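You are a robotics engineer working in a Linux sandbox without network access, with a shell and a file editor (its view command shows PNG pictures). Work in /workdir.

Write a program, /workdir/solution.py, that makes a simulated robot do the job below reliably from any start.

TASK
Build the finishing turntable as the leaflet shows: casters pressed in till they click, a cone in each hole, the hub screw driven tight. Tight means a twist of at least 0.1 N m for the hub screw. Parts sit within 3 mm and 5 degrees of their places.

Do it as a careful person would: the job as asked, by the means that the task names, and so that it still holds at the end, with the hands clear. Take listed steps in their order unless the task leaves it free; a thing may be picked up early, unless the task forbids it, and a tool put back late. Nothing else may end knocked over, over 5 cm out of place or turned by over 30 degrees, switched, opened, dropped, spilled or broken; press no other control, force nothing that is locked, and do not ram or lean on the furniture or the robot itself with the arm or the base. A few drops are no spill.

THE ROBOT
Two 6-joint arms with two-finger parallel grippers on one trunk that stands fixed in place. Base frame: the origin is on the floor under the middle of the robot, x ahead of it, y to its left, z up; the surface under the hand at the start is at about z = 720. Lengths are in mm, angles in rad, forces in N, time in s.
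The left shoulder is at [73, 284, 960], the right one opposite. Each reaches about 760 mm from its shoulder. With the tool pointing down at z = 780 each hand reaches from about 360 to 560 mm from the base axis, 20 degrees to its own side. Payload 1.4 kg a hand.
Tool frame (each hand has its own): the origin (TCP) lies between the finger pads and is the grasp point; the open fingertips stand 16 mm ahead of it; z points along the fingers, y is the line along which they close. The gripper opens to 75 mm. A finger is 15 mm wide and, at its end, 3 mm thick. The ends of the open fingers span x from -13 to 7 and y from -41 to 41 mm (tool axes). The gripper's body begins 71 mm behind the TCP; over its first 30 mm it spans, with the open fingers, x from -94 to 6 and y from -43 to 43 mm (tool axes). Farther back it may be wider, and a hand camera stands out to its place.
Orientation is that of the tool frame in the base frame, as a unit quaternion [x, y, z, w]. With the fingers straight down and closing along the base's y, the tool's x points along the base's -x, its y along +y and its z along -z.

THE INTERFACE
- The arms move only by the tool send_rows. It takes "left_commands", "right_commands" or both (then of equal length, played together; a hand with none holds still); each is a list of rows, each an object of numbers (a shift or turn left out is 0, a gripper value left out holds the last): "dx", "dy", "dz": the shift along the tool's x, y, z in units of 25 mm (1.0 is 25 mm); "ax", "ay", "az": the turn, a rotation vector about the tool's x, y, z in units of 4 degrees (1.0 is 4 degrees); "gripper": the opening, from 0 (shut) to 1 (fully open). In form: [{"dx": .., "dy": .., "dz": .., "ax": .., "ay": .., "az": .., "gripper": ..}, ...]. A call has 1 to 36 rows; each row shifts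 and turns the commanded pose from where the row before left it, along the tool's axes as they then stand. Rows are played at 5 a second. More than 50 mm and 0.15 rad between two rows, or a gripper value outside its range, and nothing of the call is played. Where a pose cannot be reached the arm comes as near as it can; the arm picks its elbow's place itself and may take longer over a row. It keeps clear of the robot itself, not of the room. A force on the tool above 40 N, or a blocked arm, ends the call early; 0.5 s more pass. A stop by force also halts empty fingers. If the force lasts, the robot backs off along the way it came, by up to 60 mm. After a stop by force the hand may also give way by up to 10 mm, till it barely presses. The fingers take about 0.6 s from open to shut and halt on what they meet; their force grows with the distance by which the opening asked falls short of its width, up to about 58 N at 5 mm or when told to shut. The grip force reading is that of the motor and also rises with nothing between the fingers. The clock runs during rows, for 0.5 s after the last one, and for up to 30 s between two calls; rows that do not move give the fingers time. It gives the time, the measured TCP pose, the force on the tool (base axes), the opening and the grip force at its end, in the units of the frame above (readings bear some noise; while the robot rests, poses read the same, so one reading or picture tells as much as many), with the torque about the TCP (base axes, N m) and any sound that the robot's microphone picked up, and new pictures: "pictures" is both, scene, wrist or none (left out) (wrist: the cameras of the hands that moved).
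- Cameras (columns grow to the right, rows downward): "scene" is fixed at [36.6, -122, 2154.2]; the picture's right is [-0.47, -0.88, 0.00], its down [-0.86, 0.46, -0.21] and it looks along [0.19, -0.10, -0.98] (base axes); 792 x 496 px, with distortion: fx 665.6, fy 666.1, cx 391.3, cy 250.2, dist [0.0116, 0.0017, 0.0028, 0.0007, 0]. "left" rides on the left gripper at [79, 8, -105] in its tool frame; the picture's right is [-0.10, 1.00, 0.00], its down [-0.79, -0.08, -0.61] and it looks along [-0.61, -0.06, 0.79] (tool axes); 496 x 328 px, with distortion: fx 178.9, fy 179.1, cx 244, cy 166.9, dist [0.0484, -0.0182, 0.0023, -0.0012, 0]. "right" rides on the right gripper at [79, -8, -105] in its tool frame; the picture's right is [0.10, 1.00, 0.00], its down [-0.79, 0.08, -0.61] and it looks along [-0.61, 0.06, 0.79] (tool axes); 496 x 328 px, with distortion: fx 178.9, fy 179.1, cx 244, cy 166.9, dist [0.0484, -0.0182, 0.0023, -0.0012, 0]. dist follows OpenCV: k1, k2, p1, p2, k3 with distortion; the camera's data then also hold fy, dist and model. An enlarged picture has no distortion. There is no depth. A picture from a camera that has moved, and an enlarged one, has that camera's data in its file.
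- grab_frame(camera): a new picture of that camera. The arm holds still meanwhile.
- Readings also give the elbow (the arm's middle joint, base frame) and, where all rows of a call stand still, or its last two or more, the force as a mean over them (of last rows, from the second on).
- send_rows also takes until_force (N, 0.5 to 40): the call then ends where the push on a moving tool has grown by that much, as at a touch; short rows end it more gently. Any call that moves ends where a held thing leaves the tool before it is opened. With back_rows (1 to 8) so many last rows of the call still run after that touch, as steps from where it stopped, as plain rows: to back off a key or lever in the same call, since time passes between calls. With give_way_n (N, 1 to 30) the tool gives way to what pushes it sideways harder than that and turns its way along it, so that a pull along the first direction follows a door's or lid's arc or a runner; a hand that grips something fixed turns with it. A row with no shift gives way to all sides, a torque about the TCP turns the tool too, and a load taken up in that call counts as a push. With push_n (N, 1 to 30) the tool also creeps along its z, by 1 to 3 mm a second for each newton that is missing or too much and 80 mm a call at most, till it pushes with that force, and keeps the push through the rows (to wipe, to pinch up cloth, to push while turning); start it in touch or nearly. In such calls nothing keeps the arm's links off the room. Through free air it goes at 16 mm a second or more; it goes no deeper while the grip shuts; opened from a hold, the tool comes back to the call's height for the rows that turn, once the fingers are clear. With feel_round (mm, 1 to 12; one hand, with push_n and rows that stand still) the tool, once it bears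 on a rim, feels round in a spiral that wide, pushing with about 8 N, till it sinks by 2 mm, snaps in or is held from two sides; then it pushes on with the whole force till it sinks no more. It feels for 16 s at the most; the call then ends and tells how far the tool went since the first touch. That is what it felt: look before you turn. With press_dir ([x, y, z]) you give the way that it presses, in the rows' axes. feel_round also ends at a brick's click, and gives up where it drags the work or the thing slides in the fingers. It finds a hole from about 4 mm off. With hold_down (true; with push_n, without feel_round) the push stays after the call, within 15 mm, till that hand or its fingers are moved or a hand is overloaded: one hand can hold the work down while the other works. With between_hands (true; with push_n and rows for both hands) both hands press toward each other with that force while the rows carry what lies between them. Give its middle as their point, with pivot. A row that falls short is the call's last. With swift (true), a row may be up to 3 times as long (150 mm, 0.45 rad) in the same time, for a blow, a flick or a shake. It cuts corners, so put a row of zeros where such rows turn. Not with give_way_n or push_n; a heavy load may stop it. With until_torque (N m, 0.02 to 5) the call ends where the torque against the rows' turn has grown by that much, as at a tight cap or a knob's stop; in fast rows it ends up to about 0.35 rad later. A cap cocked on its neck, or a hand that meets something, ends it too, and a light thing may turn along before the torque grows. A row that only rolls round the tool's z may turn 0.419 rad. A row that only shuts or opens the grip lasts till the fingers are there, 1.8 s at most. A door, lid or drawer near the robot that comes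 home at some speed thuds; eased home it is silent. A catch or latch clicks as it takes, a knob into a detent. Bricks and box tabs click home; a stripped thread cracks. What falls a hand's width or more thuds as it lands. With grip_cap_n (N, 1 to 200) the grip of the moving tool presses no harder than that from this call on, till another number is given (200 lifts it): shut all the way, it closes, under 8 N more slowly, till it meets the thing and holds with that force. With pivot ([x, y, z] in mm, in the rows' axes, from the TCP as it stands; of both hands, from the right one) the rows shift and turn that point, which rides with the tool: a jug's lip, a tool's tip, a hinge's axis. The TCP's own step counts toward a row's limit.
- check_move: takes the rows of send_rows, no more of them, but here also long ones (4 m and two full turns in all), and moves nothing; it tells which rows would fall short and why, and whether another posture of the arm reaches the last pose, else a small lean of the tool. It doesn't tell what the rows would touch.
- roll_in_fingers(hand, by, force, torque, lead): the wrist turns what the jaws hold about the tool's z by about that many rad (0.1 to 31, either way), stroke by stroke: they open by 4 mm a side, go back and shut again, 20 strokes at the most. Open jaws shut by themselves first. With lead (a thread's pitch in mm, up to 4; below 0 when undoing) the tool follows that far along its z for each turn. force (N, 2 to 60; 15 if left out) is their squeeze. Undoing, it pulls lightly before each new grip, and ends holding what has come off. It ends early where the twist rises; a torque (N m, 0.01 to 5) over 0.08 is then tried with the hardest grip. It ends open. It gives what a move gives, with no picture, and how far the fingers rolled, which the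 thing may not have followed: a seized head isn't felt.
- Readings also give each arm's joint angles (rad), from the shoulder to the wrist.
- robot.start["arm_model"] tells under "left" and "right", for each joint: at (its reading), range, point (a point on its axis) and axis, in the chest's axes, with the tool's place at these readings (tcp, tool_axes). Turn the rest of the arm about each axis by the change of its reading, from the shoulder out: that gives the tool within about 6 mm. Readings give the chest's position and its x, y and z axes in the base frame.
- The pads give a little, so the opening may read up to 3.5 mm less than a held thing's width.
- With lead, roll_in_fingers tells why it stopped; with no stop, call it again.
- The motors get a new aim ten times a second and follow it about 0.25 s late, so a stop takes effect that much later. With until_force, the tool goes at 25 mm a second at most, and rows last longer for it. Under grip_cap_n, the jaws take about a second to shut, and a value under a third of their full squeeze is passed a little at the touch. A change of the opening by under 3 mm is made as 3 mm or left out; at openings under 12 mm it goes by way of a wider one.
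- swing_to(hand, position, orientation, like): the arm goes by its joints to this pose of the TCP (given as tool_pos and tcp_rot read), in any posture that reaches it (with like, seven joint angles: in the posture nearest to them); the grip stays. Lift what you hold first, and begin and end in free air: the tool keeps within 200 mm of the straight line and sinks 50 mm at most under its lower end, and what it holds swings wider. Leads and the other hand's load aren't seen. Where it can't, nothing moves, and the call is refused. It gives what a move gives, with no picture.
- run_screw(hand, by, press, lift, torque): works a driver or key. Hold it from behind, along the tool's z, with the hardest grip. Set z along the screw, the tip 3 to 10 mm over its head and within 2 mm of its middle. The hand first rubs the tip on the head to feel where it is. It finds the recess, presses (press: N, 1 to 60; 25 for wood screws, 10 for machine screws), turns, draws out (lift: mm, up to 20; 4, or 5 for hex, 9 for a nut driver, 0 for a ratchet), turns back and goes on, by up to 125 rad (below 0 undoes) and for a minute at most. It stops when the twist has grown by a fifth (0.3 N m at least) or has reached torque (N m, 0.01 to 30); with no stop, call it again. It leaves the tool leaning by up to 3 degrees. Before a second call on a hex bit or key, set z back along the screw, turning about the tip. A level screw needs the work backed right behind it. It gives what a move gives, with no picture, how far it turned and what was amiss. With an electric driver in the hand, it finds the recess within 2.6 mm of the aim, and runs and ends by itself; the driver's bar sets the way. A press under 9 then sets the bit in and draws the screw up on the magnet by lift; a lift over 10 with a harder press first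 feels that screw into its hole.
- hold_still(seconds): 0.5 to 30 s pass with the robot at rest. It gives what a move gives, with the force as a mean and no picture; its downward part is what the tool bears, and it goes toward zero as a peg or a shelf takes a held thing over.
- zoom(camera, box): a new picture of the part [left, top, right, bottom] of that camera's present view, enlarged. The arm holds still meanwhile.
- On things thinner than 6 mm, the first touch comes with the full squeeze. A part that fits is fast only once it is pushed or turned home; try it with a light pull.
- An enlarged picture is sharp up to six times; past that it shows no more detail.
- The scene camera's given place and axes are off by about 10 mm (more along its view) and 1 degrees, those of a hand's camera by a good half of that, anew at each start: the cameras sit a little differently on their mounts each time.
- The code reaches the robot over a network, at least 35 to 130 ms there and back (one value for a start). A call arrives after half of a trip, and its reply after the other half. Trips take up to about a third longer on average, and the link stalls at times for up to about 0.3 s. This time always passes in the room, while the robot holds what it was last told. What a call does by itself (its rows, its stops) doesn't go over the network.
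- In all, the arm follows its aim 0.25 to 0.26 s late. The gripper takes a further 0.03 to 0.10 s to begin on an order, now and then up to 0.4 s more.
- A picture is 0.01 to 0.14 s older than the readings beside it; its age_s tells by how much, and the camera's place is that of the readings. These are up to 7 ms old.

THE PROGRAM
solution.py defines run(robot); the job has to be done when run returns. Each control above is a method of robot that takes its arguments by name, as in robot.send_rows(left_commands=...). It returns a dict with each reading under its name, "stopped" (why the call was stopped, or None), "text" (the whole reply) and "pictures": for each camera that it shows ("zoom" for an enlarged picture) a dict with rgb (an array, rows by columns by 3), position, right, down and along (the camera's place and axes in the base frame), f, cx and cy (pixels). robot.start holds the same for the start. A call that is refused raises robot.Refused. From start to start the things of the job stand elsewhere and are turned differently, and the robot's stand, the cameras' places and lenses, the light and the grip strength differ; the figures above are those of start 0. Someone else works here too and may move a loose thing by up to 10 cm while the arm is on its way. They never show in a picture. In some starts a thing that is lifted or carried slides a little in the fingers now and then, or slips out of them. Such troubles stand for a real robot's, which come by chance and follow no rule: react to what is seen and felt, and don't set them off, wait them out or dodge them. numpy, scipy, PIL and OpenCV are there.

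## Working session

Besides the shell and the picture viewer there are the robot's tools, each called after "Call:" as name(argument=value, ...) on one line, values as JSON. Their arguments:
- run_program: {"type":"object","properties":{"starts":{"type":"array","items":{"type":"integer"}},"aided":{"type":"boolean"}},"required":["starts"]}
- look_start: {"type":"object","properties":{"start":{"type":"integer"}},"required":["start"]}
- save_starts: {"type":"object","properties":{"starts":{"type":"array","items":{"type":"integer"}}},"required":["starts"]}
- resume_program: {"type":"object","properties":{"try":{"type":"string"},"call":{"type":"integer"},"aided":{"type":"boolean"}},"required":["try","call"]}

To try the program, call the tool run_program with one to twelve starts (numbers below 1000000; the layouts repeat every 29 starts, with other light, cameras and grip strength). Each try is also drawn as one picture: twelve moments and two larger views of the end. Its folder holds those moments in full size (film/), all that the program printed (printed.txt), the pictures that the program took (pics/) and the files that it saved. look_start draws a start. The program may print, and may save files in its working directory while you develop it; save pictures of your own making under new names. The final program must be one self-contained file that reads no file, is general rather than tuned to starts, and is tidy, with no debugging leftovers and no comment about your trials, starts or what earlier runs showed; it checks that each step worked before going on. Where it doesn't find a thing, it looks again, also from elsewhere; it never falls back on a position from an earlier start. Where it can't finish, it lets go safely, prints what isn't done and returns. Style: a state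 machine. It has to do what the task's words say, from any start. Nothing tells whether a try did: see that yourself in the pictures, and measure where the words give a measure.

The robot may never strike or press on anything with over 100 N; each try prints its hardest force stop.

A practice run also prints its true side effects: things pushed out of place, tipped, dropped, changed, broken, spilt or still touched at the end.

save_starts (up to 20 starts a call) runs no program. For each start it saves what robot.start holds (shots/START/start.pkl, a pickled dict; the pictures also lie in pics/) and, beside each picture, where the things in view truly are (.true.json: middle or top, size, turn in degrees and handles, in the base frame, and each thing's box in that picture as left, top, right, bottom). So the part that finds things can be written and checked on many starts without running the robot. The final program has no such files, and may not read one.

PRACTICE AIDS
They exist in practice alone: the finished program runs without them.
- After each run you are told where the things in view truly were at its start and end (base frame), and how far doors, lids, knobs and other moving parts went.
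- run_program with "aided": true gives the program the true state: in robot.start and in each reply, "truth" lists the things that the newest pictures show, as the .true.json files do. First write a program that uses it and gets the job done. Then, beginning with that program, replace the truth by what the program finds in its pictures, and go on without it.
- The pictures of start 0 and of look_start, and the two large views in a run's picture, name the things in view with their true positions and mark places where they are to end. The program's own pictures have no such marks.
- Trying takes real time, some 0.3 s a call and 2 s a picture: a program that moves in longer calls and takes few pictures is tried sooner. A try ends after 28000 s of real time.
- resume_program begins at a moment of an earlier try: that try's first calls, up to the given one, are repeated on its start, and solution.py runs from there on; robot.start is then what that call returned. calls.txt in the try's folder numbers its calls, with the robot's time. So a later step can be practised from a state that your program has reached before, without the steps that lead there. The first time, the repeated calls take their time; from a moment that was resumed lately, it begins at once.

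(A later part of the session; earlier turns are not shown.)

View /workdir/view/a.png

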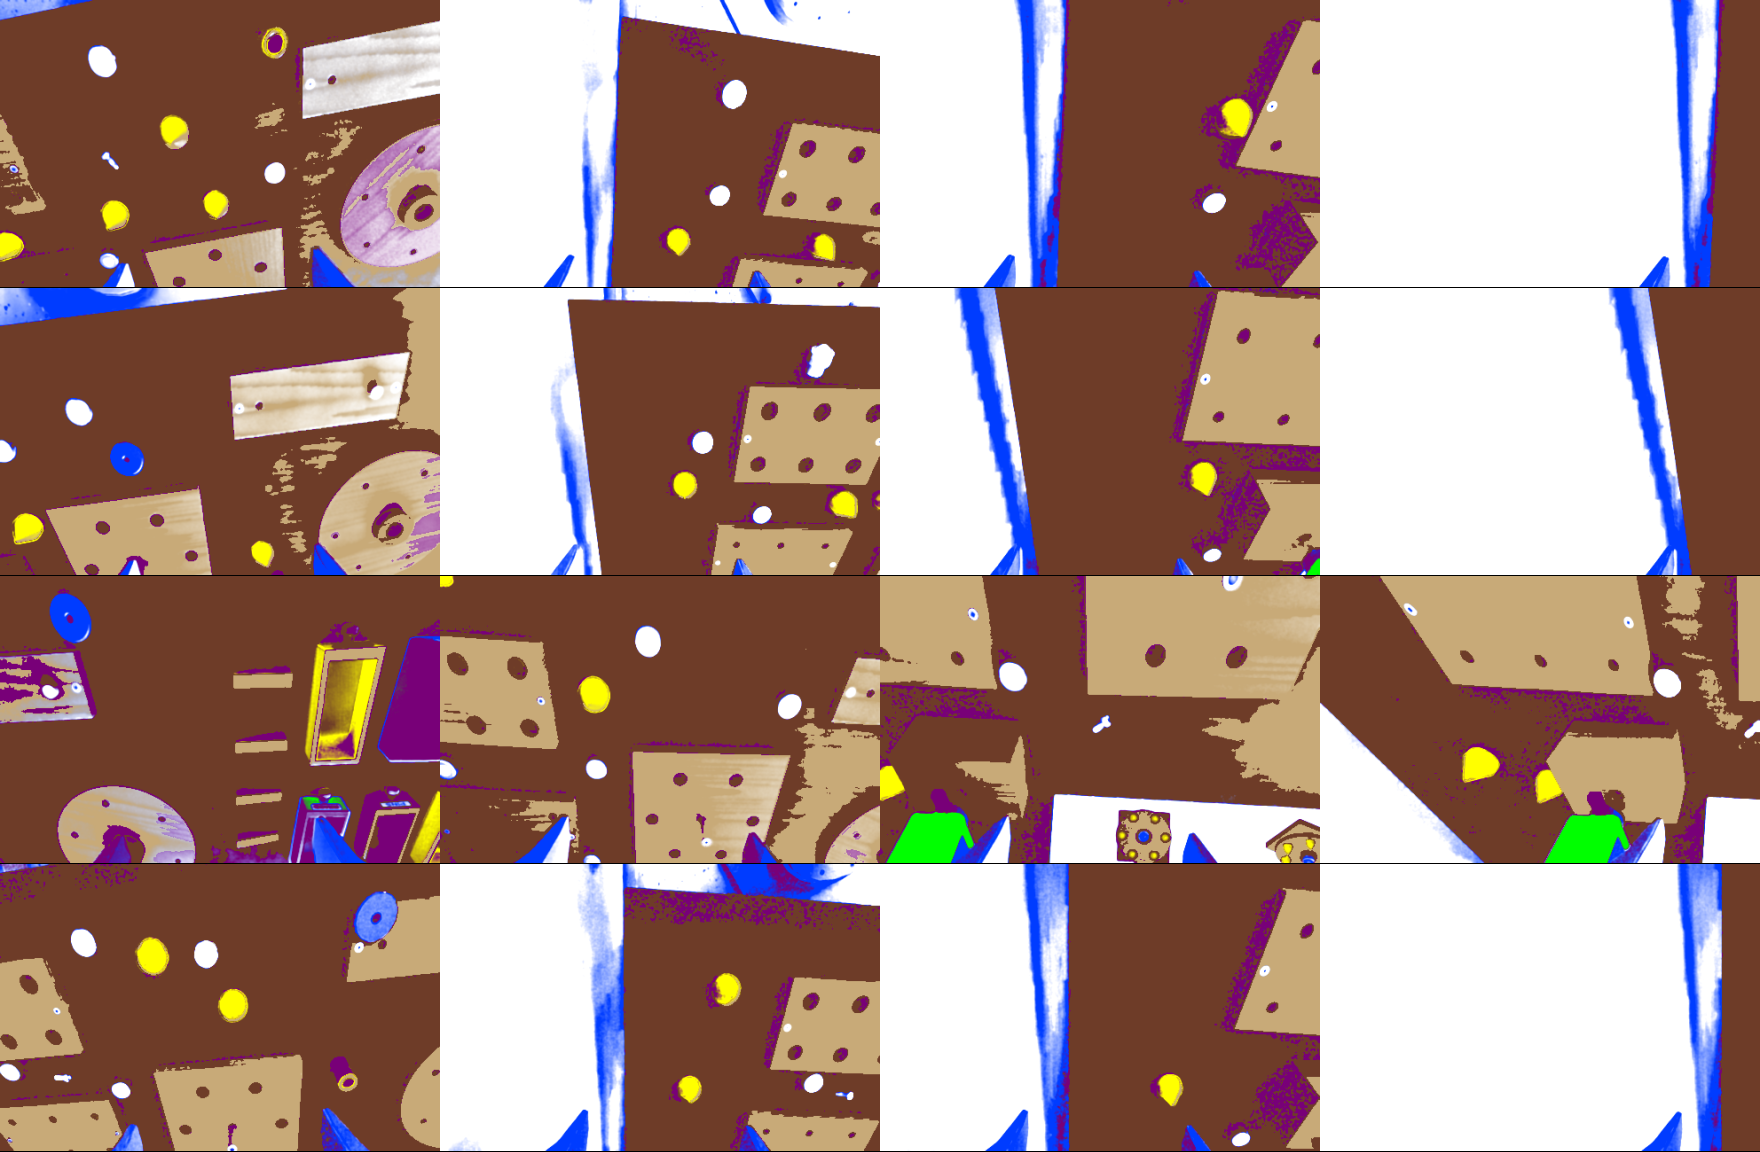

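```bash
cd /workdir && ls && wc -l src/*.py exp/*.py *.py dev/*.py
```

```text
an1.py
an2.py
build.py
data.py
dev
devtools.py
exp
kin.py
mont.py
o.sh
pics
runs
shots
show.py
solution.py
src
start0
t1.py
t2.py
t3.py
view
   157 src/a_geometry.py
   225 src/c_view.py
   188 src/d_shapes.py
   147 src/e_calibration.py
    64 src/f_plates.py
   126 src/g_arm.py
    85 exp/common.py
    15 exp/e2.py
    34 exp/e3.py
    31 exp/e4.py
    28 exp/e5.py
    47 exp/e6.py
    23 exp/e7.py
    37 exp/e8.py
    89 exp/lib0.py
    63 an1.py
    56 an2.py
     5 build.py
    11 data.py
    39 devtools.py
    11 kin.py
    16 mont.py
    10 show.py
   926 solution.py
    36 t1.py
    20 t2.py
    32 t3.py
    31 dev/rec.py
  2552 total
```

```bash
cd /workdir && cat src/a_geometry.py src/c_view.py
```

```text
import copy

import cv2
import numpy as np
from scipy.spatial.transform import Rotation

cv2.setNumThreads(1)


# ---------------------------------------------------------------- poses (4 x 4, mm)

def turn(axis, angle):
    """Pose(s) turned about axis 0, 1 or 2."""
    angle = np.asarray(angle, float)
    T = np.tile(np.eye(4), angle.shape + (1, 1))
    i, j = (axis + 1) % 3, (axis + 2) % 3
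    T[..., i, i] = T[..., j, j] = np.cos(angle)
    T[..., j, i] = np.sin(angle)
    T[..., i, j] = -T[..., j, i]
    return T


def shift(x=0.0, y=0.0, z=0.0):
    """Pose(s) shifted by x, y, z."""
    p = np.stack(np.broadcast_arrays(x, y, z), -1).astype(float)
    T = np.tile(np.eye(4), p.shape[:-1] + (1, 1))
    T[..., :3, 3] = p
    return T


def inverse(T):
    U = np.array(T)
    U[..., :3, :3] = np.swapaxes(T[..., :3, :3], -1, -2)
    U[..., :3, 3] = -(U[..., :3, :3] @ T[..., :3, 3:])[..., 0]
    return U


def carry(T, points):
    """Points (n x 3) taken through pose(s) T."""
    return points @ np.swapaxes(T[..., :3, :3], -1, -2) + T[..., None, :3, 3]


def place(T):
    return T[..., :3, 3]


def placed(T, position):
    U = np.array(T)
    U[..., :3, 3] = position
    return U


def raised(T, height):
    return shift(z=height) @ T


def nudged(T, step):
    """T turned about its own origin by step[:3] and shifted by step[3:], in the outer axes."""
    U = np.array(T)
    U[:3, :3] = cv2.Rodrigues(np.array(step[:3], float))[0] @ T[:3, :3]
    U[:3, 3] += step[3:]
    return U


def step_between(A, B):
    """The step for which nudged(A, step) is B."""
    return np.r_[Rotation.from_matrix(B[:3, :3] @ A[:3, :3].T).as_rotvec(), place(B) - place(A)]


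def length(v):
    return np.linalg.norm(v, axis=-1)


def unit(v):
    return v / np.maximum(length(v), 1e-9)[..., None]


def ring(radius, z, count, centre=(0.0, 0.0)):
    a = np.arange(count) * 2 * np.pi / count
    return np.c_[centre[0] + radius * np.cos(a), centre[1] + radius * np.sin(a), np.full(count, float(z))]


def grid(*axes):
    """All combinations of the values along the axes, one to a row."""
    return np.stack(np.meshgrid(*axes, indexing="ij"), -1).reshape(-1, len(axes))


def tilt_of(T):
    """Angle (degrees) between the pose's z and the vertical."""
    return np.degrees(np.arccos(np.clip(T[..., 2, 2], -1, 1)))


def leaning(position, heading, tilt):
    """Pose whose z leans by tilt toward the compass heading (degrees); its y stays level."""
    return placed(turn(2, np.radians(heading)) @ turn(1, np.radians(tilt)), position)


FINGERS_DOWN = np.diag([-1.0, 1.0, -1.0, 1.0])


def hand_pose(position, yaw, pitch):
    """Tool pose whose fingers point down and, by pitch, toward the heading yaw (degrees)."""
    return leaning(position, yaw, -np.asarray(pitch)) @ FINGERS_DOWN


# ---------------------------------------------------------------- arm kinematics

SIDES = {"left": 1.0, "right": -1.0}
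SHOULDER_OUT, UPPER_ARM, FOREARM, WRIST = 20.0, 264.0, (245.0, 60.0), 74.0
WRIST_TO_TCP = np.array([44.0, 0.0, 166.25])
JOINT_LOW = np.array([-2.583, -1.535, 0.30, -1.535, 0.035, -2.059])
JOINT_HIGH = np.array([3.019, 2.059, 3.054, 1.535, 3.106, 2.059])


def shoulder(side):
    return np.array([60.0, 300.0 * side, 960.0])


def joint_frames(side, q):
    """For joint angles (... x 6): a point on each joint's axis, the axes, and the tool pose."""
    q = np.asarray(q, float)
    links = ((shift(*shoulder(side)), 2, -side, 0.0), (shift(SHOULDER_OUT), 1, 1.0, 0.0),
             (shift(z=UPPER_ARM), 1, 1.0, np.pi / 2), (shift(FOREARM[0], 0, FOREARM[1]), 1, 1.0, np.pi / 2),
             (shift(z=-WRIST), 0, side, np.pi / 2), (np.eye(4), 2, side, 0.0))
    T, points, axes = np.eye(4), [], []
    for k, (link, axis, sense, zero) in enumerate(links):
        T = T @ link @ turn(axis, sense * (q[..., k] - zero))
        points.append(place(T))
        axes.append(sense * T[..., :3, axis])
    return np.stack(points, -2), np.stack(axes, -2), T @ FINGERS_DOWN @ shift(*WRIST_TO_TCP)


def forward(side, q):
    return joint_frames(side, q)[2]


def joints_for(side, T):
    """Elbow-up joint angles for tool pose(s) T; an arm too short for it comes out straight."""
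    wrist = place(T) - T[..., :3, :3] @ WRIST_TO_TCP - shoulder(side)
    swing = np.arctan2(wrist[..., 1], wrist[..., 0])
    M = turn(2, -swing) @ T @ FINGERS_DOWN
    pitch = np.arctan2(M[..., 0, 2], M[..., 2, 2])
    out = length(wrist[..., :2]) - SHOULDER_OUT + WRIST * np.sin(pitch)
    up = wrist[..., 2] + WRIST * np.cos(pitch)
    fore = np.hypot(*FOREARM)
    cosine = np.clip((out ** 2 + up ** 2 - UPPER_ARM ** 2 - fore ** 2) / (2 * UPPER_ARM * fore), -1, 1)
    bend = np.arccos(cosine)
    lift = np.arctan2(out, up) - np.arctan2(fore * np.sin(bend), UPPER_ARM + fore * cosine)
    elbow = bend + np.arctan2(FOREARM[1], FOREARM[0])
    return np.stack([-side * swing, lift, elbow, pitch + np.pi - lift - elbow,
                     np.pi / 2 - side * np.arcsin(np.clip(M[..., 1, 2], -1, 1)),
                     side * np.arctan2(M[..., 1, 0], M[..., 1, 1])], -1)


def joint_room(q):
    """How far (rad) the joints are from their nearest end."""
    return np.minimum(q - JOINT_LOW, JOINT_HIGH - q).min(-1)
# ---------------------------------------------------------------- pictures and edge fitting

YELLOW, STEEL, BLACK, DARK, GREEN, BARE, WOOD = range(7)


def ramp(value, none, full):
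    return np.clip((value - none) / (full - none), 0, 1)


def picture_pose(picture):
    axes = np.array([picture["right"], picture["down"], picture["along"]], float).T
    T = placed(np.eye(4), picture["position"])
    T[:3, :3] = Rotation.from_matrix(axes).as_matrix()
    return T


def sample(image, uv):
    """Bilinear samples of an image at pixel positions (... x 2)."""
    flat = np.asarray(uv, np.float32).reshape(-1, 2)
    count = len(flat)
    grid = np.zeros((-(-max(count, 1) // 1024) * 1024, 2), np.float32)
    grid[:count] = flat
    out = cv2.remap(image, grid.reshape(-1, 1024, 2), None, cv2.INTER_LINEAR, borderMode=cv2.BORDER_REPLICATE)
    return out.reshape((-1,) + image.shape[2:])[:count].reshape(np.shape(uv)[:-1] + image.shape[2:])


class View:
    """One undistorted picture of a hand camera, with the arm's state when it was taken."""

    def __init__(self, picture, hand, q, play, opening):
        self.rgb = np.ascontiguousarray(picture["rgb"], np.uint8)
        self.focal, self.centre = float(picture["f"]), np.array([picture["cx"], picture["cy"]], float)
        self.size = np.array(self.rgb.shape[1::-1])
        self.hand, self.q, self.play, self.opening = hand, q, play, opening
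        self.smooth = cv2.GaussianBlur(self.rgb.astype(np.float32), (0, 0), 0.7)
        self.clear = np.ones(self.rgb.shape[:2], np.uint8)
        self.pose = self.tool = None

    @property
    def eye(self):
        return place(self.pose)

    def project(self, points):
        local = (points - self.eye) @ self.pose[:3, :3]
        return local[..., :2] / np.maximum(local[..., 2:], 1.0) * self.focal + self.centre

    def scale(self, point):
        """Pixels per mm at a point."""
        return self.focal / np.maximum((point - self.eye) @ self.pose[:3, 2], 1.0)

    def rays(self, uv):
        flat = (np.asarray(uv, float) - self.centre) / self.focal
        return unit(np.concatenate([flat, np.ones_like(flat[..., :1])], -1) @ self.pose[:3, :3].T)

    def at_height(self, uv, z):
        rays = self.rays(uv)
        return self.eye + rays * (z - self.eye[2]) / np.minimum(rays[..., 2:], -0.02)

    def open_at(self, uv, border=2):
        """Which pixel positions lie in the picture and are not hidden by the robot."""
        inside = ((uv > border) & (uv < self.size - 1 - border)).all(-1)
        column, row = np.moveaxis(np.clip(uv, 0, self.size - 1).astype(int), -1, 0)
        return inside & (self.clear[row, column] > 0)

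    def paint(self, mask, hulls, value=1):
        """Fill the outlines of convex point sets into a mask."""
        for points in hulls:
            uv = np.clip(self.project(points), -5000, 5000)
            cv2.fillConvexPoly(mask, cv2.convexHull(np.round(uv * 8).astype(np.int32)), value, shift=3)
        return mask

    def colours(self, woods=()):
        """How far each pixel is of each colour of the kit. Woods are the outlines of wooden things,
        on which a grey must be purer to count."""
        red, green, blue = np.moveaxis(self.smooth, -1, 0)
        warmth = (red - blue) / (red + blue + 14)
        limit = np.full(warmth.shape, 0.15, np.float32)
        for hulls in woods:
            inside = cv2.dilate(self.paint(self.blank(), hulls), np.ones((5, 5))) > 0
            if inside.sum() > 50:
                limit[inside] = np.clip(0.5 * np.median(warmth[inside]), 0.03, 0.15)
        grey = ramp(warmth - limit, 0.04, -0.04) * ramp((green - red) / (green + red + 14), 0.16, 0.10)
        brown = (warmth > 0.2) & (warmth < 0.6) & (green < 0.8 * red) & (self.clear > 0)
        table = float(np.percentile(red[brown], 35)) if brown.sum() > 500 else 60.0
        yellow = ramp((green - blue) / (green + blue + 14), 0.36, 0.52) * ramp(green / (red + 1), 0.52, 0.62)
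        maps = {YELLOW: yellow * ramp(green / (red + 1), 1.2, 1.05),
                STEEL: grey * ramp(green / table, 0.6, 1.2),
                BLACK: grey * ramp(green / table, 2.4, 1.5) * ramp(green / table, 0.08, 0.2),
                DARK: ramp(red / table, 1.0, 0.5),
                GREEN: ramp((green - red) / (green + red + 14), 0.12, 0.25) * ramp((green - blue) / (green + blue + 14), 0.08, 0.18),
                BARE: (warmth > 0.17) & (warmth < 0.62) & (green > 0.53 * red) & (green < 0.84 * red) & (red < 2.0 * table),
                WOOD: (warmth > 0.04) & (warmth < 0.55) & (green > 0.62 * red) & (red > 1.7 * table)}
        return np.dstack([maps[key] for key in sorted(maps)]).astype(np.float32)

    def alone(self):
        """The same picture in its camera's own frame, with nothing masked."""
        other = copy.copy(self)
        other.pose, other.clear = np.eye(4), np.ones_like(self.clear)
        return other

    def blank(self):
        return np.zeros(self.rgb.shape[:2], np.uint8)


class Edges:
    """Points on a shape's visible edges: place, tangent, outward direction, and whether
    the outside is brighter (+1), darker (-1) or either (0)."""

    def __init__(self, points, tangents, outward, contrast=0.0):
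        self.points, self.tangents, self.outward = points, tangents, outward
        self.contrast = np.broadcast_to(np.asarray(contrast, float), len(points))

    def __getitem__(self, keep):
        return Edges(self.points[keep], self.tangents[keep], self.outward[keep], self.contrast[keep])

    @staticmethod
    def join(parts):
        fields = ("points", "tangents", "outward", "contrast")
        return Edges(*(np.concatenate([getattr(part, name) for part in parts]) for name in fields))

    @staticmethod
    def circle(radius, z, count, centre=(0.0, 0.0), contrast=0.0):
        outward = ring(1.0, 0.0, count)
        return Edges(ring(radius, z, count, centre), outward[:, [1, 0, 2]] * [-1, 1, 0], outward, contrast)

    @staticmethod
    def line(a, b, outward, count, contrast=0.0):
        a, b = np.array(a, float), np.array(b, float)
        points = a + (b - a) * ((np.arange(count) + 0.5) / count)[:, None]
        return Edges(points, np.tile(unit(b - a), (count, 1)), np.tile(np.array(outward, float), (count, 1)), contrast)

    def seen(self, view, T):
        """World points, their pixels and their outward normals in the picture."""
        world = carry(T, self.points)
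        R = np.swapaxes(T[..., :3, :3], -1, -2)
        uv = view.project(world)
        along = unit(view.project(world + 0.1 * self.tangents @ R) - uv)
        normal = along[..., ::-1] * [1, -1]
        side = ((view.project(world + 0.1 * self.outward @ R) - uv) * normal).sum(-1)
        return world, uv, normal * np.where(side < 0, -1, 1)[..., None]


def edge_strength(inner, outer, contrast):
    """How much two neighbouring colours differ, relative to their brightness."""
    change = (outer - inner) / (outer + inner + 30.0)
    grey = change.mean(-1)
    tint = length(change - grey[..., None])
    return np.where(grey * contrast < 0, 0.15, 1.0) * np.sqrt(grey ** 2 + 1.5 * tint ** 2)


def find_edges(view, uv, normal, contrast, reach):
    """Search along the normals; gives the offset (px) and strength of the likeliest edge."""
    steps = np.arange(-np.ceil(reach) - 1.5, np.ceil(reach) + 1.6, 0.5)
    colours = sample(view.smooth, uv[:, None] + normal[:, None] * steps[:, None])
    strength = edge_strength(colours[:, :-4], colours[:, 4:], contrast[:, None])
    slope = length(colours[:, 4:] - colours[:, :-4])
    offsets = steps[2:-2]
    peak = (slope[:, 1:-1] >= slope[:, :-2]) & (slope[:, 1:-1] >= slope[:, 2:])
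    merit = peak * np.tanh(strength[:, 1:-1] / 0.15) * np.exp(-0.5 * (offsets[1:-1] / (0.7 * reach)) ** 2)
    best, rows = merit.argmax(1) + 1, np.arange(len(uv))
    before, at, after = slope[rows, best - 1], slope[rows, best], slope[rows, best + 1]
    fraction = np.clip(0.5 * (before - after) / np.minimum(before - 2 * at + after, -1e-6), -1, 1)
    return offsets[best] + 0.5 * fraction, strength[rows, best] * (merit.max(1) > 0)


def edge_score(edges, poses, view, gap_mm):
    """For each of many poses, how well the edges part different colours; hidden points count as fair."""
    world, uv, normal = edges.seen(view, poses)
    across = normal * np.maximum(gap_mm * view.scale(world), 1.0)[..., None]
    strength = edge_strength(sample(view.smooth, uv - across), sample(view.smooth, uv + across), edges.contrast)
    return np.where(view.open_at(uv), np.tanh(strength / 0.2), 0.3).mean(-1)


class Fit:
    """A fitted pose, the information (6 x 6) that the pictures gave, and the share of the
    shape's edge points that were in sight and that met an edge."""

    def __init__(self, pose, information, in_sight, support):
        self.pose, self.information, self.in_sight, self.support = pose, information, in_sight, support


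def spread_matrix(degrees, mm, axes=None):
    """Inverse covariance of a pose step with the given spreads, along the given axes."""
    weights = np.diag(1 / np.r_[np.radians(np.broadcast_to(degrees, 3)), np.broadcast_to(mm, 3)] ** 2)
    frame = np.kron(np.eye(2), np.eye(3) if axes is None else axes)
    return frame @ weights @ frame.T


def fit_pose(shape, start, views, prior, reaches=(3.0, 2.0, 1.2, 0.8), anchor=None):
    """Fit a shape's edges in the views, searching as far as the reaches (mm) in turn.
    The prior is an inverse covariance about the anchor pose (or the start)."""
    T, anchor = start, start if anchor is None else anchor
    information, in_sight, support = np.zeros((6, 6)), 0.0, 0.0
    for reach_mm in reaches:
        rows, gaps, weights, widths, shares = [], [], [], [], []
        for view in views:
            edges = shape.edges(view, T)
            world, uv, normal = edges.seen(view, T)
            keep = view.open_at(uv)
            shares.append(keep.mean())
            if keep.sum() < 5:
                continue
            world, uv, normal = world[keep], uv[keep], normal[keep]
            scale = view.scale(world)
            reach = float(np.clip(reach_mm * np.median(scale), 1.5, 30))
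            gap, strength = find_edges(view, uv, normal, edges.contrast[keep], reach)
            lateral = np.c_[normal, -(normal * (uv - view.centre)).sum(1) / view.focal]
            push = lateral @ view.pose[:3, :3].T * scale[:, None]
            noise = np.hypot(0.5, 0.15 * scale)
            rows.append(np.c_[np.cross(world - place(T), push), push] / noise[:, None])
            gaps.append(gap / noise)
            weights.append(np.tanh(strength / 0.07) ** 2)
            widths.append(np.maximum(0.35 * reach / noise, 1.0))
        if not rows:
            return Fit(T, np.zeros((6, 6)), 0.0, 0.0)
        J, gap, weight, width = (np.concatenate(v) for v in (rows, gaps, weights, widths))
        step, pull = np.zeros(6), step_between(T, anchor)
        for slack in (2.0, 1.4, 1.0, 1.0):
            trust = 0.3 * weight / (1 + ((gap - J @ step) / (width * slack)) ** 2) ** 2
            information = J.T @ (J * trust[:, None])
            step = np.linalg.solve(information + prior, J.T @ (trust * gap) + prior @ pull)
        T = nudged(T, step)
        in_sight = max(shares)
        support = float(np.mean(weight * np.exp(-0.5 * ((gap - J @ step) / 1.3) ** 2)))
    return Fit(T, information, in_sight, support)
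```

```bash
cd /workdir && cat src/d_shapes.py src/g_arm.py
```

```text
# ---------------------------------------------------------------- shapes of the kit and the hand

TABLE = 720.0


def box_distance(points, low, high):
    outside = np.maximum(np.asarray(low) - points, points - np.asarray(high))
    return length(np.maximum(outside, 0)) + np.minimum(outside.max(-1), 0)


def pillar_distance(points, x, y, radius, low, high):
    flat = np.stack([np.hypot(points[..., 0] - x, points[..., 1] - y), points[..., 2]], -1)
    return box_distance(flat, (-1e3, low), (radius, high))


class Plate:
    """A flat wooden part with holes; its origin is the middle of its underside.
    Pillars on it are given as x, y, radius and height of the top."""

    def __init__(self, name, half, thickness, holes, hole_radius, pillars=()):
        self.name, self.half, self.thickness, self.pillars = name, half, thickness, pillars
        self.holes, self.hole_radius = np.array(holes, float).reshape(-1, 2), hole_radius
        self.turns = 6 if len(half) == 1 else 2
        if len(half) == 1:
            self.rim = ring(half[0], thickness, 40)
            self.outline = Edges.circle(half[0], thickness, 90, contrast=-1)
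        else:
            self.rim = np.array([[a * half[0], b * half[1], thickness] for a, b in ((1, 1), (-1, 1), (-1, -1), (1, -1))])
            self.outline = Edges.join([Edges.line(a, b, unit((a + b) * [1, 1, 0]), 20, -1)
                                       for a, b in zip(self.rim, np.roll(self.rim, -1, 0))])
        self.all_edges = Edges.join([self.outline] + [Edges.circle(hole_radius, thickness, 16, hole, 1)
                                                      for hole in self.holes])
        self.extent = length(self.rim).max() + 10

    def hole(self, index):
        return np.r_[self.holes[index], self.thickness]

    def edges(self, view, T):
        return self.all_edges

    def hulls(self, T):
        pillars = [np.r_[ring(radius, self.thickness, 12, (x, y)), ring(radius, top, 12, (x, y))]
                   for x, y, radius, top in self.pillars]
        return [carry(T, points) for points in [np.r_[self.rim, self.rim * [1, 1, 0]]] + pillars]

    def distance(self, points):
        if len(self.half) == 1:
            nearest = pillar_distance(points, 0, 0, self.half[0], 0, self.thickness)
        else:
            nearest = box_distance(points, self.rim[2] * [1, 1, 0], self.rim[0])
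        for x, y, radius, top in self.pillars:
            nearest = np.minimum(nearest, pillar_distance(points, x, y, radius, 0, top))
        return nearest


class Solid:
    """A turned part; its origin is the middle of its lower end.

    The profile is a closed outline of radius and height, anticlockwise. Rests are the tilts at
    which it lies still on a flat top. Metal shows its colour only where it mirrors the room above."""

    def __init__(self, name, profile, colour, rests, metal=False, bore=0.0):
        self.name, self.colour, self.rests, self.metal = name, colour, rests, metal
        self.profile = np.array(profile, float)
        self.radius, self.height = self.profile.max(0)
        self.extent = length(self.profile).max()
        self.middle = np.array([[0, 0, self.height / 2]])
        self.stretches = [(a, b) for a, b in zip(self.profile, np.roll(self.profile, -1, 0)) if a[0] + b[0] > 0]
        corners = np.r_[self.profile, [[0, 0], [0, self.height]]]
        self.outer = cv2.convexHull(corners.astype(np.float32))[:, 0].astype(float)
        self.faces = unit((np.roll(self.outer, -1, 0) - self.outer)[:, ::-1] * [1, -1])
        self.hull = np.concatenate([ring(r, z, 16) for r, z in self.outer if r > 0] + [[[0, 0, self.height]]])
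        self.section = cv2.fillPoly(np.zeros((int(self.height * 8) + 17, int(self.radius * 8) + 9), np.uint8),
                                    [np.round(self.profile * 8 + [0, 8]).astype(np.int32)], 1)
        self.section = cv2.erode(self.section, np.ones((3, 3), np.uint8))
        self._spread_probes(bore)

    def _spread_probes(self, bore):
        """Points all over the surface, with normal, area and colour; a bore counts as a dark lid."""
        spacing = np.sqrt(self.radius * (self.radius + self.height)) / 5
        ends = [z for r, z in self.profile if r == bore]
        skins = [(a, b, self.colour) for a, b in self.stretches if max(a[0], b[0]) > bore]
        if bore:
            skins += [(np.array([0, min(ends)]), np.array([bore, min(ends)]), DARK),
                      (np.array([bore, max(ends)]), np.array([0, max(ends)]), DARK)]
        probes = []
        for a, b, colour in skins:
            out, up = unit(b - a)[::-1] * [1, -1]
            count = int(np.ceil(length(b - a) / spacing))
            for r, z in a + (b - a) * ((np.arange(count) + 0.5) / count)[:, None]:
                around = max(int(2 * np.pi * r / spacing), 4)
                area = 2 * np.pi * r * length(b - a) / count / around
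                probes.append(np.c_[ring(r, z, around), ring(out, up, around), np.tile([area, colour], (around, 1))])
        probes = np.concatenate(probes)
        self.points, self.normals, self.areas = probes[:, :3], probes[:, 3:6], probes[:, 6]
        self.colours = probes[:, 7].astype(int)

    def edges(self, view, T):
        eye = carry(inverse(T), view.eye[None])[0]
        parts = [Edges.circle(r, z, int(np.clip(3 * r, 12, 40))) for r, z in self.profile if r > 2]
        for a, b in self.stretches:
            out, up = unit(b - a)[::-1] * [1, -1]
            cosine = (a[0] - (eye[2] - a[1]) * up / max(out, 0.01)) / max(length(eye[:2]), 1e-6)
            if out > 0.2 and length(b - a) > 1.5 and abs(cosine) < 1:
                for side in (-1, 1):
                    around = turn(2, np.arctan2(eye[1], eye[0]) + side * np.arccos(cosine))
                    start, end, normal = carry(around, np.array([(a[0], 0, a[1]), (b[0], 0, b[1]), (out, 0, up)]))
                    parts.append(Edges.line(start, end, normal, int(length(b - a) / 1.6) + 1))
        edges = Edges.join(parts)
        steps = np.geomspace(0.6, 2 * self.extent, 22)[:, None]
        way = edges.points[:, None] + unit(eye - edges.points)[:, None] * steps
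        row = np.clip(np.round(way[..., 2] * 8 + 8).astype(int), 0, self.section.shape[0] - 1)
        column = np.minimum(np.round(length(way[..., :2]) * 8).astype(int), self.section.shape[1] - 1)
        return edges[~self.section[row, column].any(1)]

    def hulls(self, T):
        return [carry(T, self.hull)]

    def distance(self, points):
        flat = np.stack([length(points[..., :2]), points[..., 2]], -1)
        sides = self.faces[:, 0] > -0.5
        return (flat @ self.faces[sides].T - (self.faces * self.outer).sum(1)[sides]).max(-1)


class Driver:
    """The electric driver; its origin is the tip of its bit, and its grip pads face along y."""

    name = "driver"
    BODY = np.array([[-22.0, -20.0, 116.0], [22.0, 20.0, 236.0]])
    BAR = np.array([[-37.0, -5.0, 96.0], [30.0, 5.0, 108.0]])
    SHAFT_RADIUS, COLLAR = 3.4, (14.0, 87.0)
    extent = 245.0

    def hulls(self, T):
        collar = np.r_[ring(self.COLLAR[0], self.COLLAR[1], 12), ring(self.COLLAR[0], self.BODY[0, 2], 12)]
        shaft = np.r_[ring(self.SHAFT_RADIUS, 0, 8), ring(self.SHAFT_RADIUS, self.COLLAR[1], 8)]
        return [carry(T, points) for points in (grid(*self.BODY.T), grid(*self.BAR.T), collar, shaft)]

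    def distance(self, points):
        return np.minimum.reduce([box_distance(points, *self.BODY), box_distance(points, *self.BAR),
                                  pillar_distance(points, 0, 0, self.COLLAR[0], 0, self.BODY[0, 2])])


class Fingers:
    """The gripper in its tool frame. Each section of a finger is z, least x, greatest x, thickness."""

    TIP = 16.0
    SECTIONS = np.array([[16, -7.5, 5.5, 3], [-11, -26, 6.5, 7], [-35, -47, 7.5, 17], [-52, -94, 8, 23], [-71, -94, 9, 27]])
    BODY = np.array([[x, y, z] for x in (-97, 8) for y in (-66, 66) for z in (-71, -100)], float)
    INNER_EDGE = ((3.5, 16.0), (-5.8, 16.0), (-19.0, -1.5), (-29.0, -13.0))
    OUTER_EDGE = ((2.3, 14.0), (6.3, -10.0), (13.4, -28.0))

    def edges(self, view, T):
        parts = []
        for side in (-1, 1):
            face = side * view.opening / 2
            ridge = [(6.5, face + side * thickness, z) for thickness, z in self.OUTER_EDGE]
            parts += [Edges.line(a, b, (0, side, 0), 10) for a, b in zip(ridge, ridge[1:])]
            parts.append(Edges.line((5, face + 0.4 * side, self.TIP), (5, face + 1.8 * side, self.TIP), (1, 0, 1), 4))
            if view.opening / 2 > side * carry(inverse(T), view.eye[None])[0, 1] + 6:
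                inner = [(x, face, z) for x, z in self.INNER_EDGE]
                parts += [Edges.line(a, b, (0, -side, 0), 7) for a, b in zip(inner, inner[1:])]
        return Edges.join(parts)

    def hulls(self, T, opening, margin=1.0):
        pieces = [self.BODY]
        for side in (-1, 1):
            corners = [[[x, side * (opening / 2 + y), z + margin] for x in (low - margin, high + margin)
                        for y in (-margin, thickness + margin)] for z, low, high, thickness in self.SECTIONS]
            pieces += [np.array(a + b) for a, b in zip(corners, corners[1:])]
        return [carry(T, piece) for piece in pieces]


FINGERS, DRIVER = Fingers(), Driver()
BASE = Plate("base", (86, 86), 20, ring(64, 0, 6)[:, :2], 8.0, [(0, 0, 6, 67)])
PLATTER = Plate("platter", (92,), 12, ring(70, 0, 6)[:, :2], 4.0, [(0, 0, 22, 28)])
CASTER_TRAY = Plate("caster tray", (48, 78), 18, grid([-27, 27], [-54, 0, 54]), 8.7)
CONE_TRAY = Plate("cone tray", (53, 88), 18, grid([-30, 30], [-60, 0, 60]), 4.7)
HUB_TRAY = Plate("hub tray", (28, 85), 18, [(0, -60)], 3.5, [(0, 56, 5.5, 30)])
BLOCK = Plate("driver block", (32, 50), 70, [(0, -20)], 4.5)

CONE = Solid("cone", [(0, 0), (3.8, 0), (3.8, 8), (14, 8), (14, 18), (0.8, 46), (0, 46)], YELLOW, (0, 38, 115))
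CASTER = Solid("caster", [(0, 0), (7.8, 0), (7.8, 10), (11, 10), (11, 20), (5.7, 20), (4.4, 22.2), (2, 23.7), (0, 24)],
               STEEL, (0, 72), metal=True)
SLEEVE = Solid("sleeve", [(6.4, 0), (10, 0), (10, 46), (6.4, 46)], YELLOW, (0, 90), metal=True, bore=6.4)
WASHER = Solid("washer", [(3.3, 4), (10.5, 4), (10.5, 0), (17, 0), (17, 9), (3.3, 9)], BLACK, (0, 90, 180), bore=3.3)
SCREW = Solid("screw", [(0, 0), (2.9, 0), (2.9, 16), (5.4, 16), (5.4, 18.5), (4, 20), (0, 20)], STEEL, (81, 180), metal=True)
KIT = {CASTER: 6, SLEEVE: 1, CONE: 6, WASHER: 1, SCREW: 1}
# ---------------------------------------------------------------- moving an arm

def read_pose(reply, hand):
    T = placed(np.eye(4), reply[f"{hand}_tool_pos"])
    T[:3, :3] = Rotation.from_quat(reply[f"{hand}_tcp_rot"]).as_matrix()
    return T


def row_between(A, B):
    """The row that takes the commanded pose from A to B."""
    step = step_between(np.eye(4), inverse(A) @ B)
    return dict(zip(("ax", "ay", "az", "dx", "dy", "dz"), np.r_[np.degrees(step[:3]) / 4, step[3:] / 25].tolist()))


def eased(span):
    """Fractions of a move that starts and ends gently; span is its length in full-speed rows."""
    count = int(np.ceil(max(1.5 * span, 2.2 * np.sqrt(span), 1)))
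    return (1 - np.cos(np.pi * np.arange(1, count + 1) / count)) / 2


def straight(A, B, pace=40.0):
    """Poses, one to a row, on the straight way from A to B."""
    step = step_between(A, B)
    return np.array([nudged(A, part * step) for part in eased(max(length(step[3:]) / pace, length(step[:3]) / 0.12))])


class Arm:
    """One arm. Friction leaves each joint short of its order by a lag, which the moves make up for."""

    LAG = np.array([0.009, 0.025, 0.012, 0.014, 0.014, 0.014])
    FULL_OPENING = 75.0

    def __init__(self, robot, hand, calibration):
        self.robot, self.hand, self.side, self.calibration = robot, hand, SIDES[hand], calibration
        self.lens = robot.start["pictures"][hand]
        self.read(robot.start)
        self.order, self.sense, self.anchored = self.q, np.zeros(6), False

    def read(self, reply):
        self.reply = reply
        self.q = joints_for(self.side, read_pose(reply, self.hand))
        self.opening = reply[f"{self.hand}_grip_width"]
        return reply

    @property
    def play(self):
        return np.tanh((self.order - self.q) / 0.004)

    @property
    def pose(self):
        return self.calibration.tool(self.hand, self.q, self.play)

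    def joints(self, T):
        return self.calibration.joints(self.hand, T)

    def swing(self, q):
        T = forward(self.side, q)
        self.read(self.robot.swing_to(hand=self.hand, position=place(T).tolist(), like=np.insert(q, 2, 0).tolist(),
                                      orientation=Rotation.from_matrix(T[:3, :3]).as_quat().tolist()))
        self.order, self.anchored = q, True

    def anchor(self):
        """Make the robot's commanded pose known again after a call that ended by touch."""
        if not self.anchored:
            self.swing(self.q)

    def rows(self, orders):
        rows, last = [], self.order
        for order in orders:
            step = step_between(forward(self.side, last), forward(self.side, order))
            count = int(max(length(step[3:]) / 47, length(step[:3]) / 0.143)) + 1
            poses = forward(self.side, np.linspace(last, order, count + 1))
            rows += [row_between(A, B) for A, B in zip(poses, poses[1:])]
            last = order
        return rows

    def send(self, orders, opening=None, **options):
        """Play joint orders, one to a row."""
        rows = self.rows(orders)
        if opening is not None:
            rows[0]["gripper"] = float(np.clip(opening / self.FULL_OPENING, 0, 1))
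        for first in range(0, len(rows), 36):
            self.read(self.robot.send_rows(**{f"{self.hand}_commands": rows[first:first + 36]}, **options))
            if self.reply["stopped"] or "push_n" in options:
                self.order, self.anchored = self.q, False
                return self.reply
        self.order = orders[-1]
        return self.reply

    def orders_along(self, path):
        """Orders that take the joints truly along a path of joint angles."""
        lag = self.LAG + self.calibration.slack(self.hand)
        held = self.q - self.calibration.slack(self.hand) * self.play
        order, orders = self.order, []
        for q in path:
            moving = abs(q - held) > 0.0006
            sense = np.sign(q - held)
            if not orders:
                orders.append(np.where(moving, held + 0.8 * lag * sense, order))
            order, held = np.where(moving, q + lag * sense, order), np.where(moving, q, held)
            orders.append(order)
        return orders

    def follow(self, path, opening=None, **options):
        return self.send(self.orders_along(path), opening, **options)

    def move(self, T, pace=40.0, opening=None, **options):
        return self.follow(self.joints(straight(self.pose, T, pace)), opening, **options)

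    def rest(self, rows=1, opening=None, **options):
        return self.send([self.order] * rows, opening, **options)

    def look(self, target, radius):
        """An enlarged picture of the surroundings of a point."""
        local = carry(inverse(self.calibration.camera(self.hand, self.q, self.play)), np.array([target], float))[0]
        size = np.array(self.lens["rgb"].shape[1::-1])
        half = np.clip(self.lens["f"] * radius / local[2], size[1] / 12, size[1] / 2) * size / size[1]
        middle = np.clip(local[:2] / local[2] * self.lens["f"] + [self.lens["cx"], self.lens["cy"]], half, size - half)
        return self.picture(np.r_[middle - half, middle + half])

    def picture(self, box):
        picture = self.robot.zoom(camera=self.hand, box=[float(edge) for edge in box])["pictures"]["zoom"]
        q = joints_for(self.side, picture_pose(picture) @ inverse(self.calibration.nominal[self.hand]))
        view = View(picture, self.hand, q, np.tanh((self.order - q) / 0.004), self.opening)
        self.calibration.locate(view)
        return view
```

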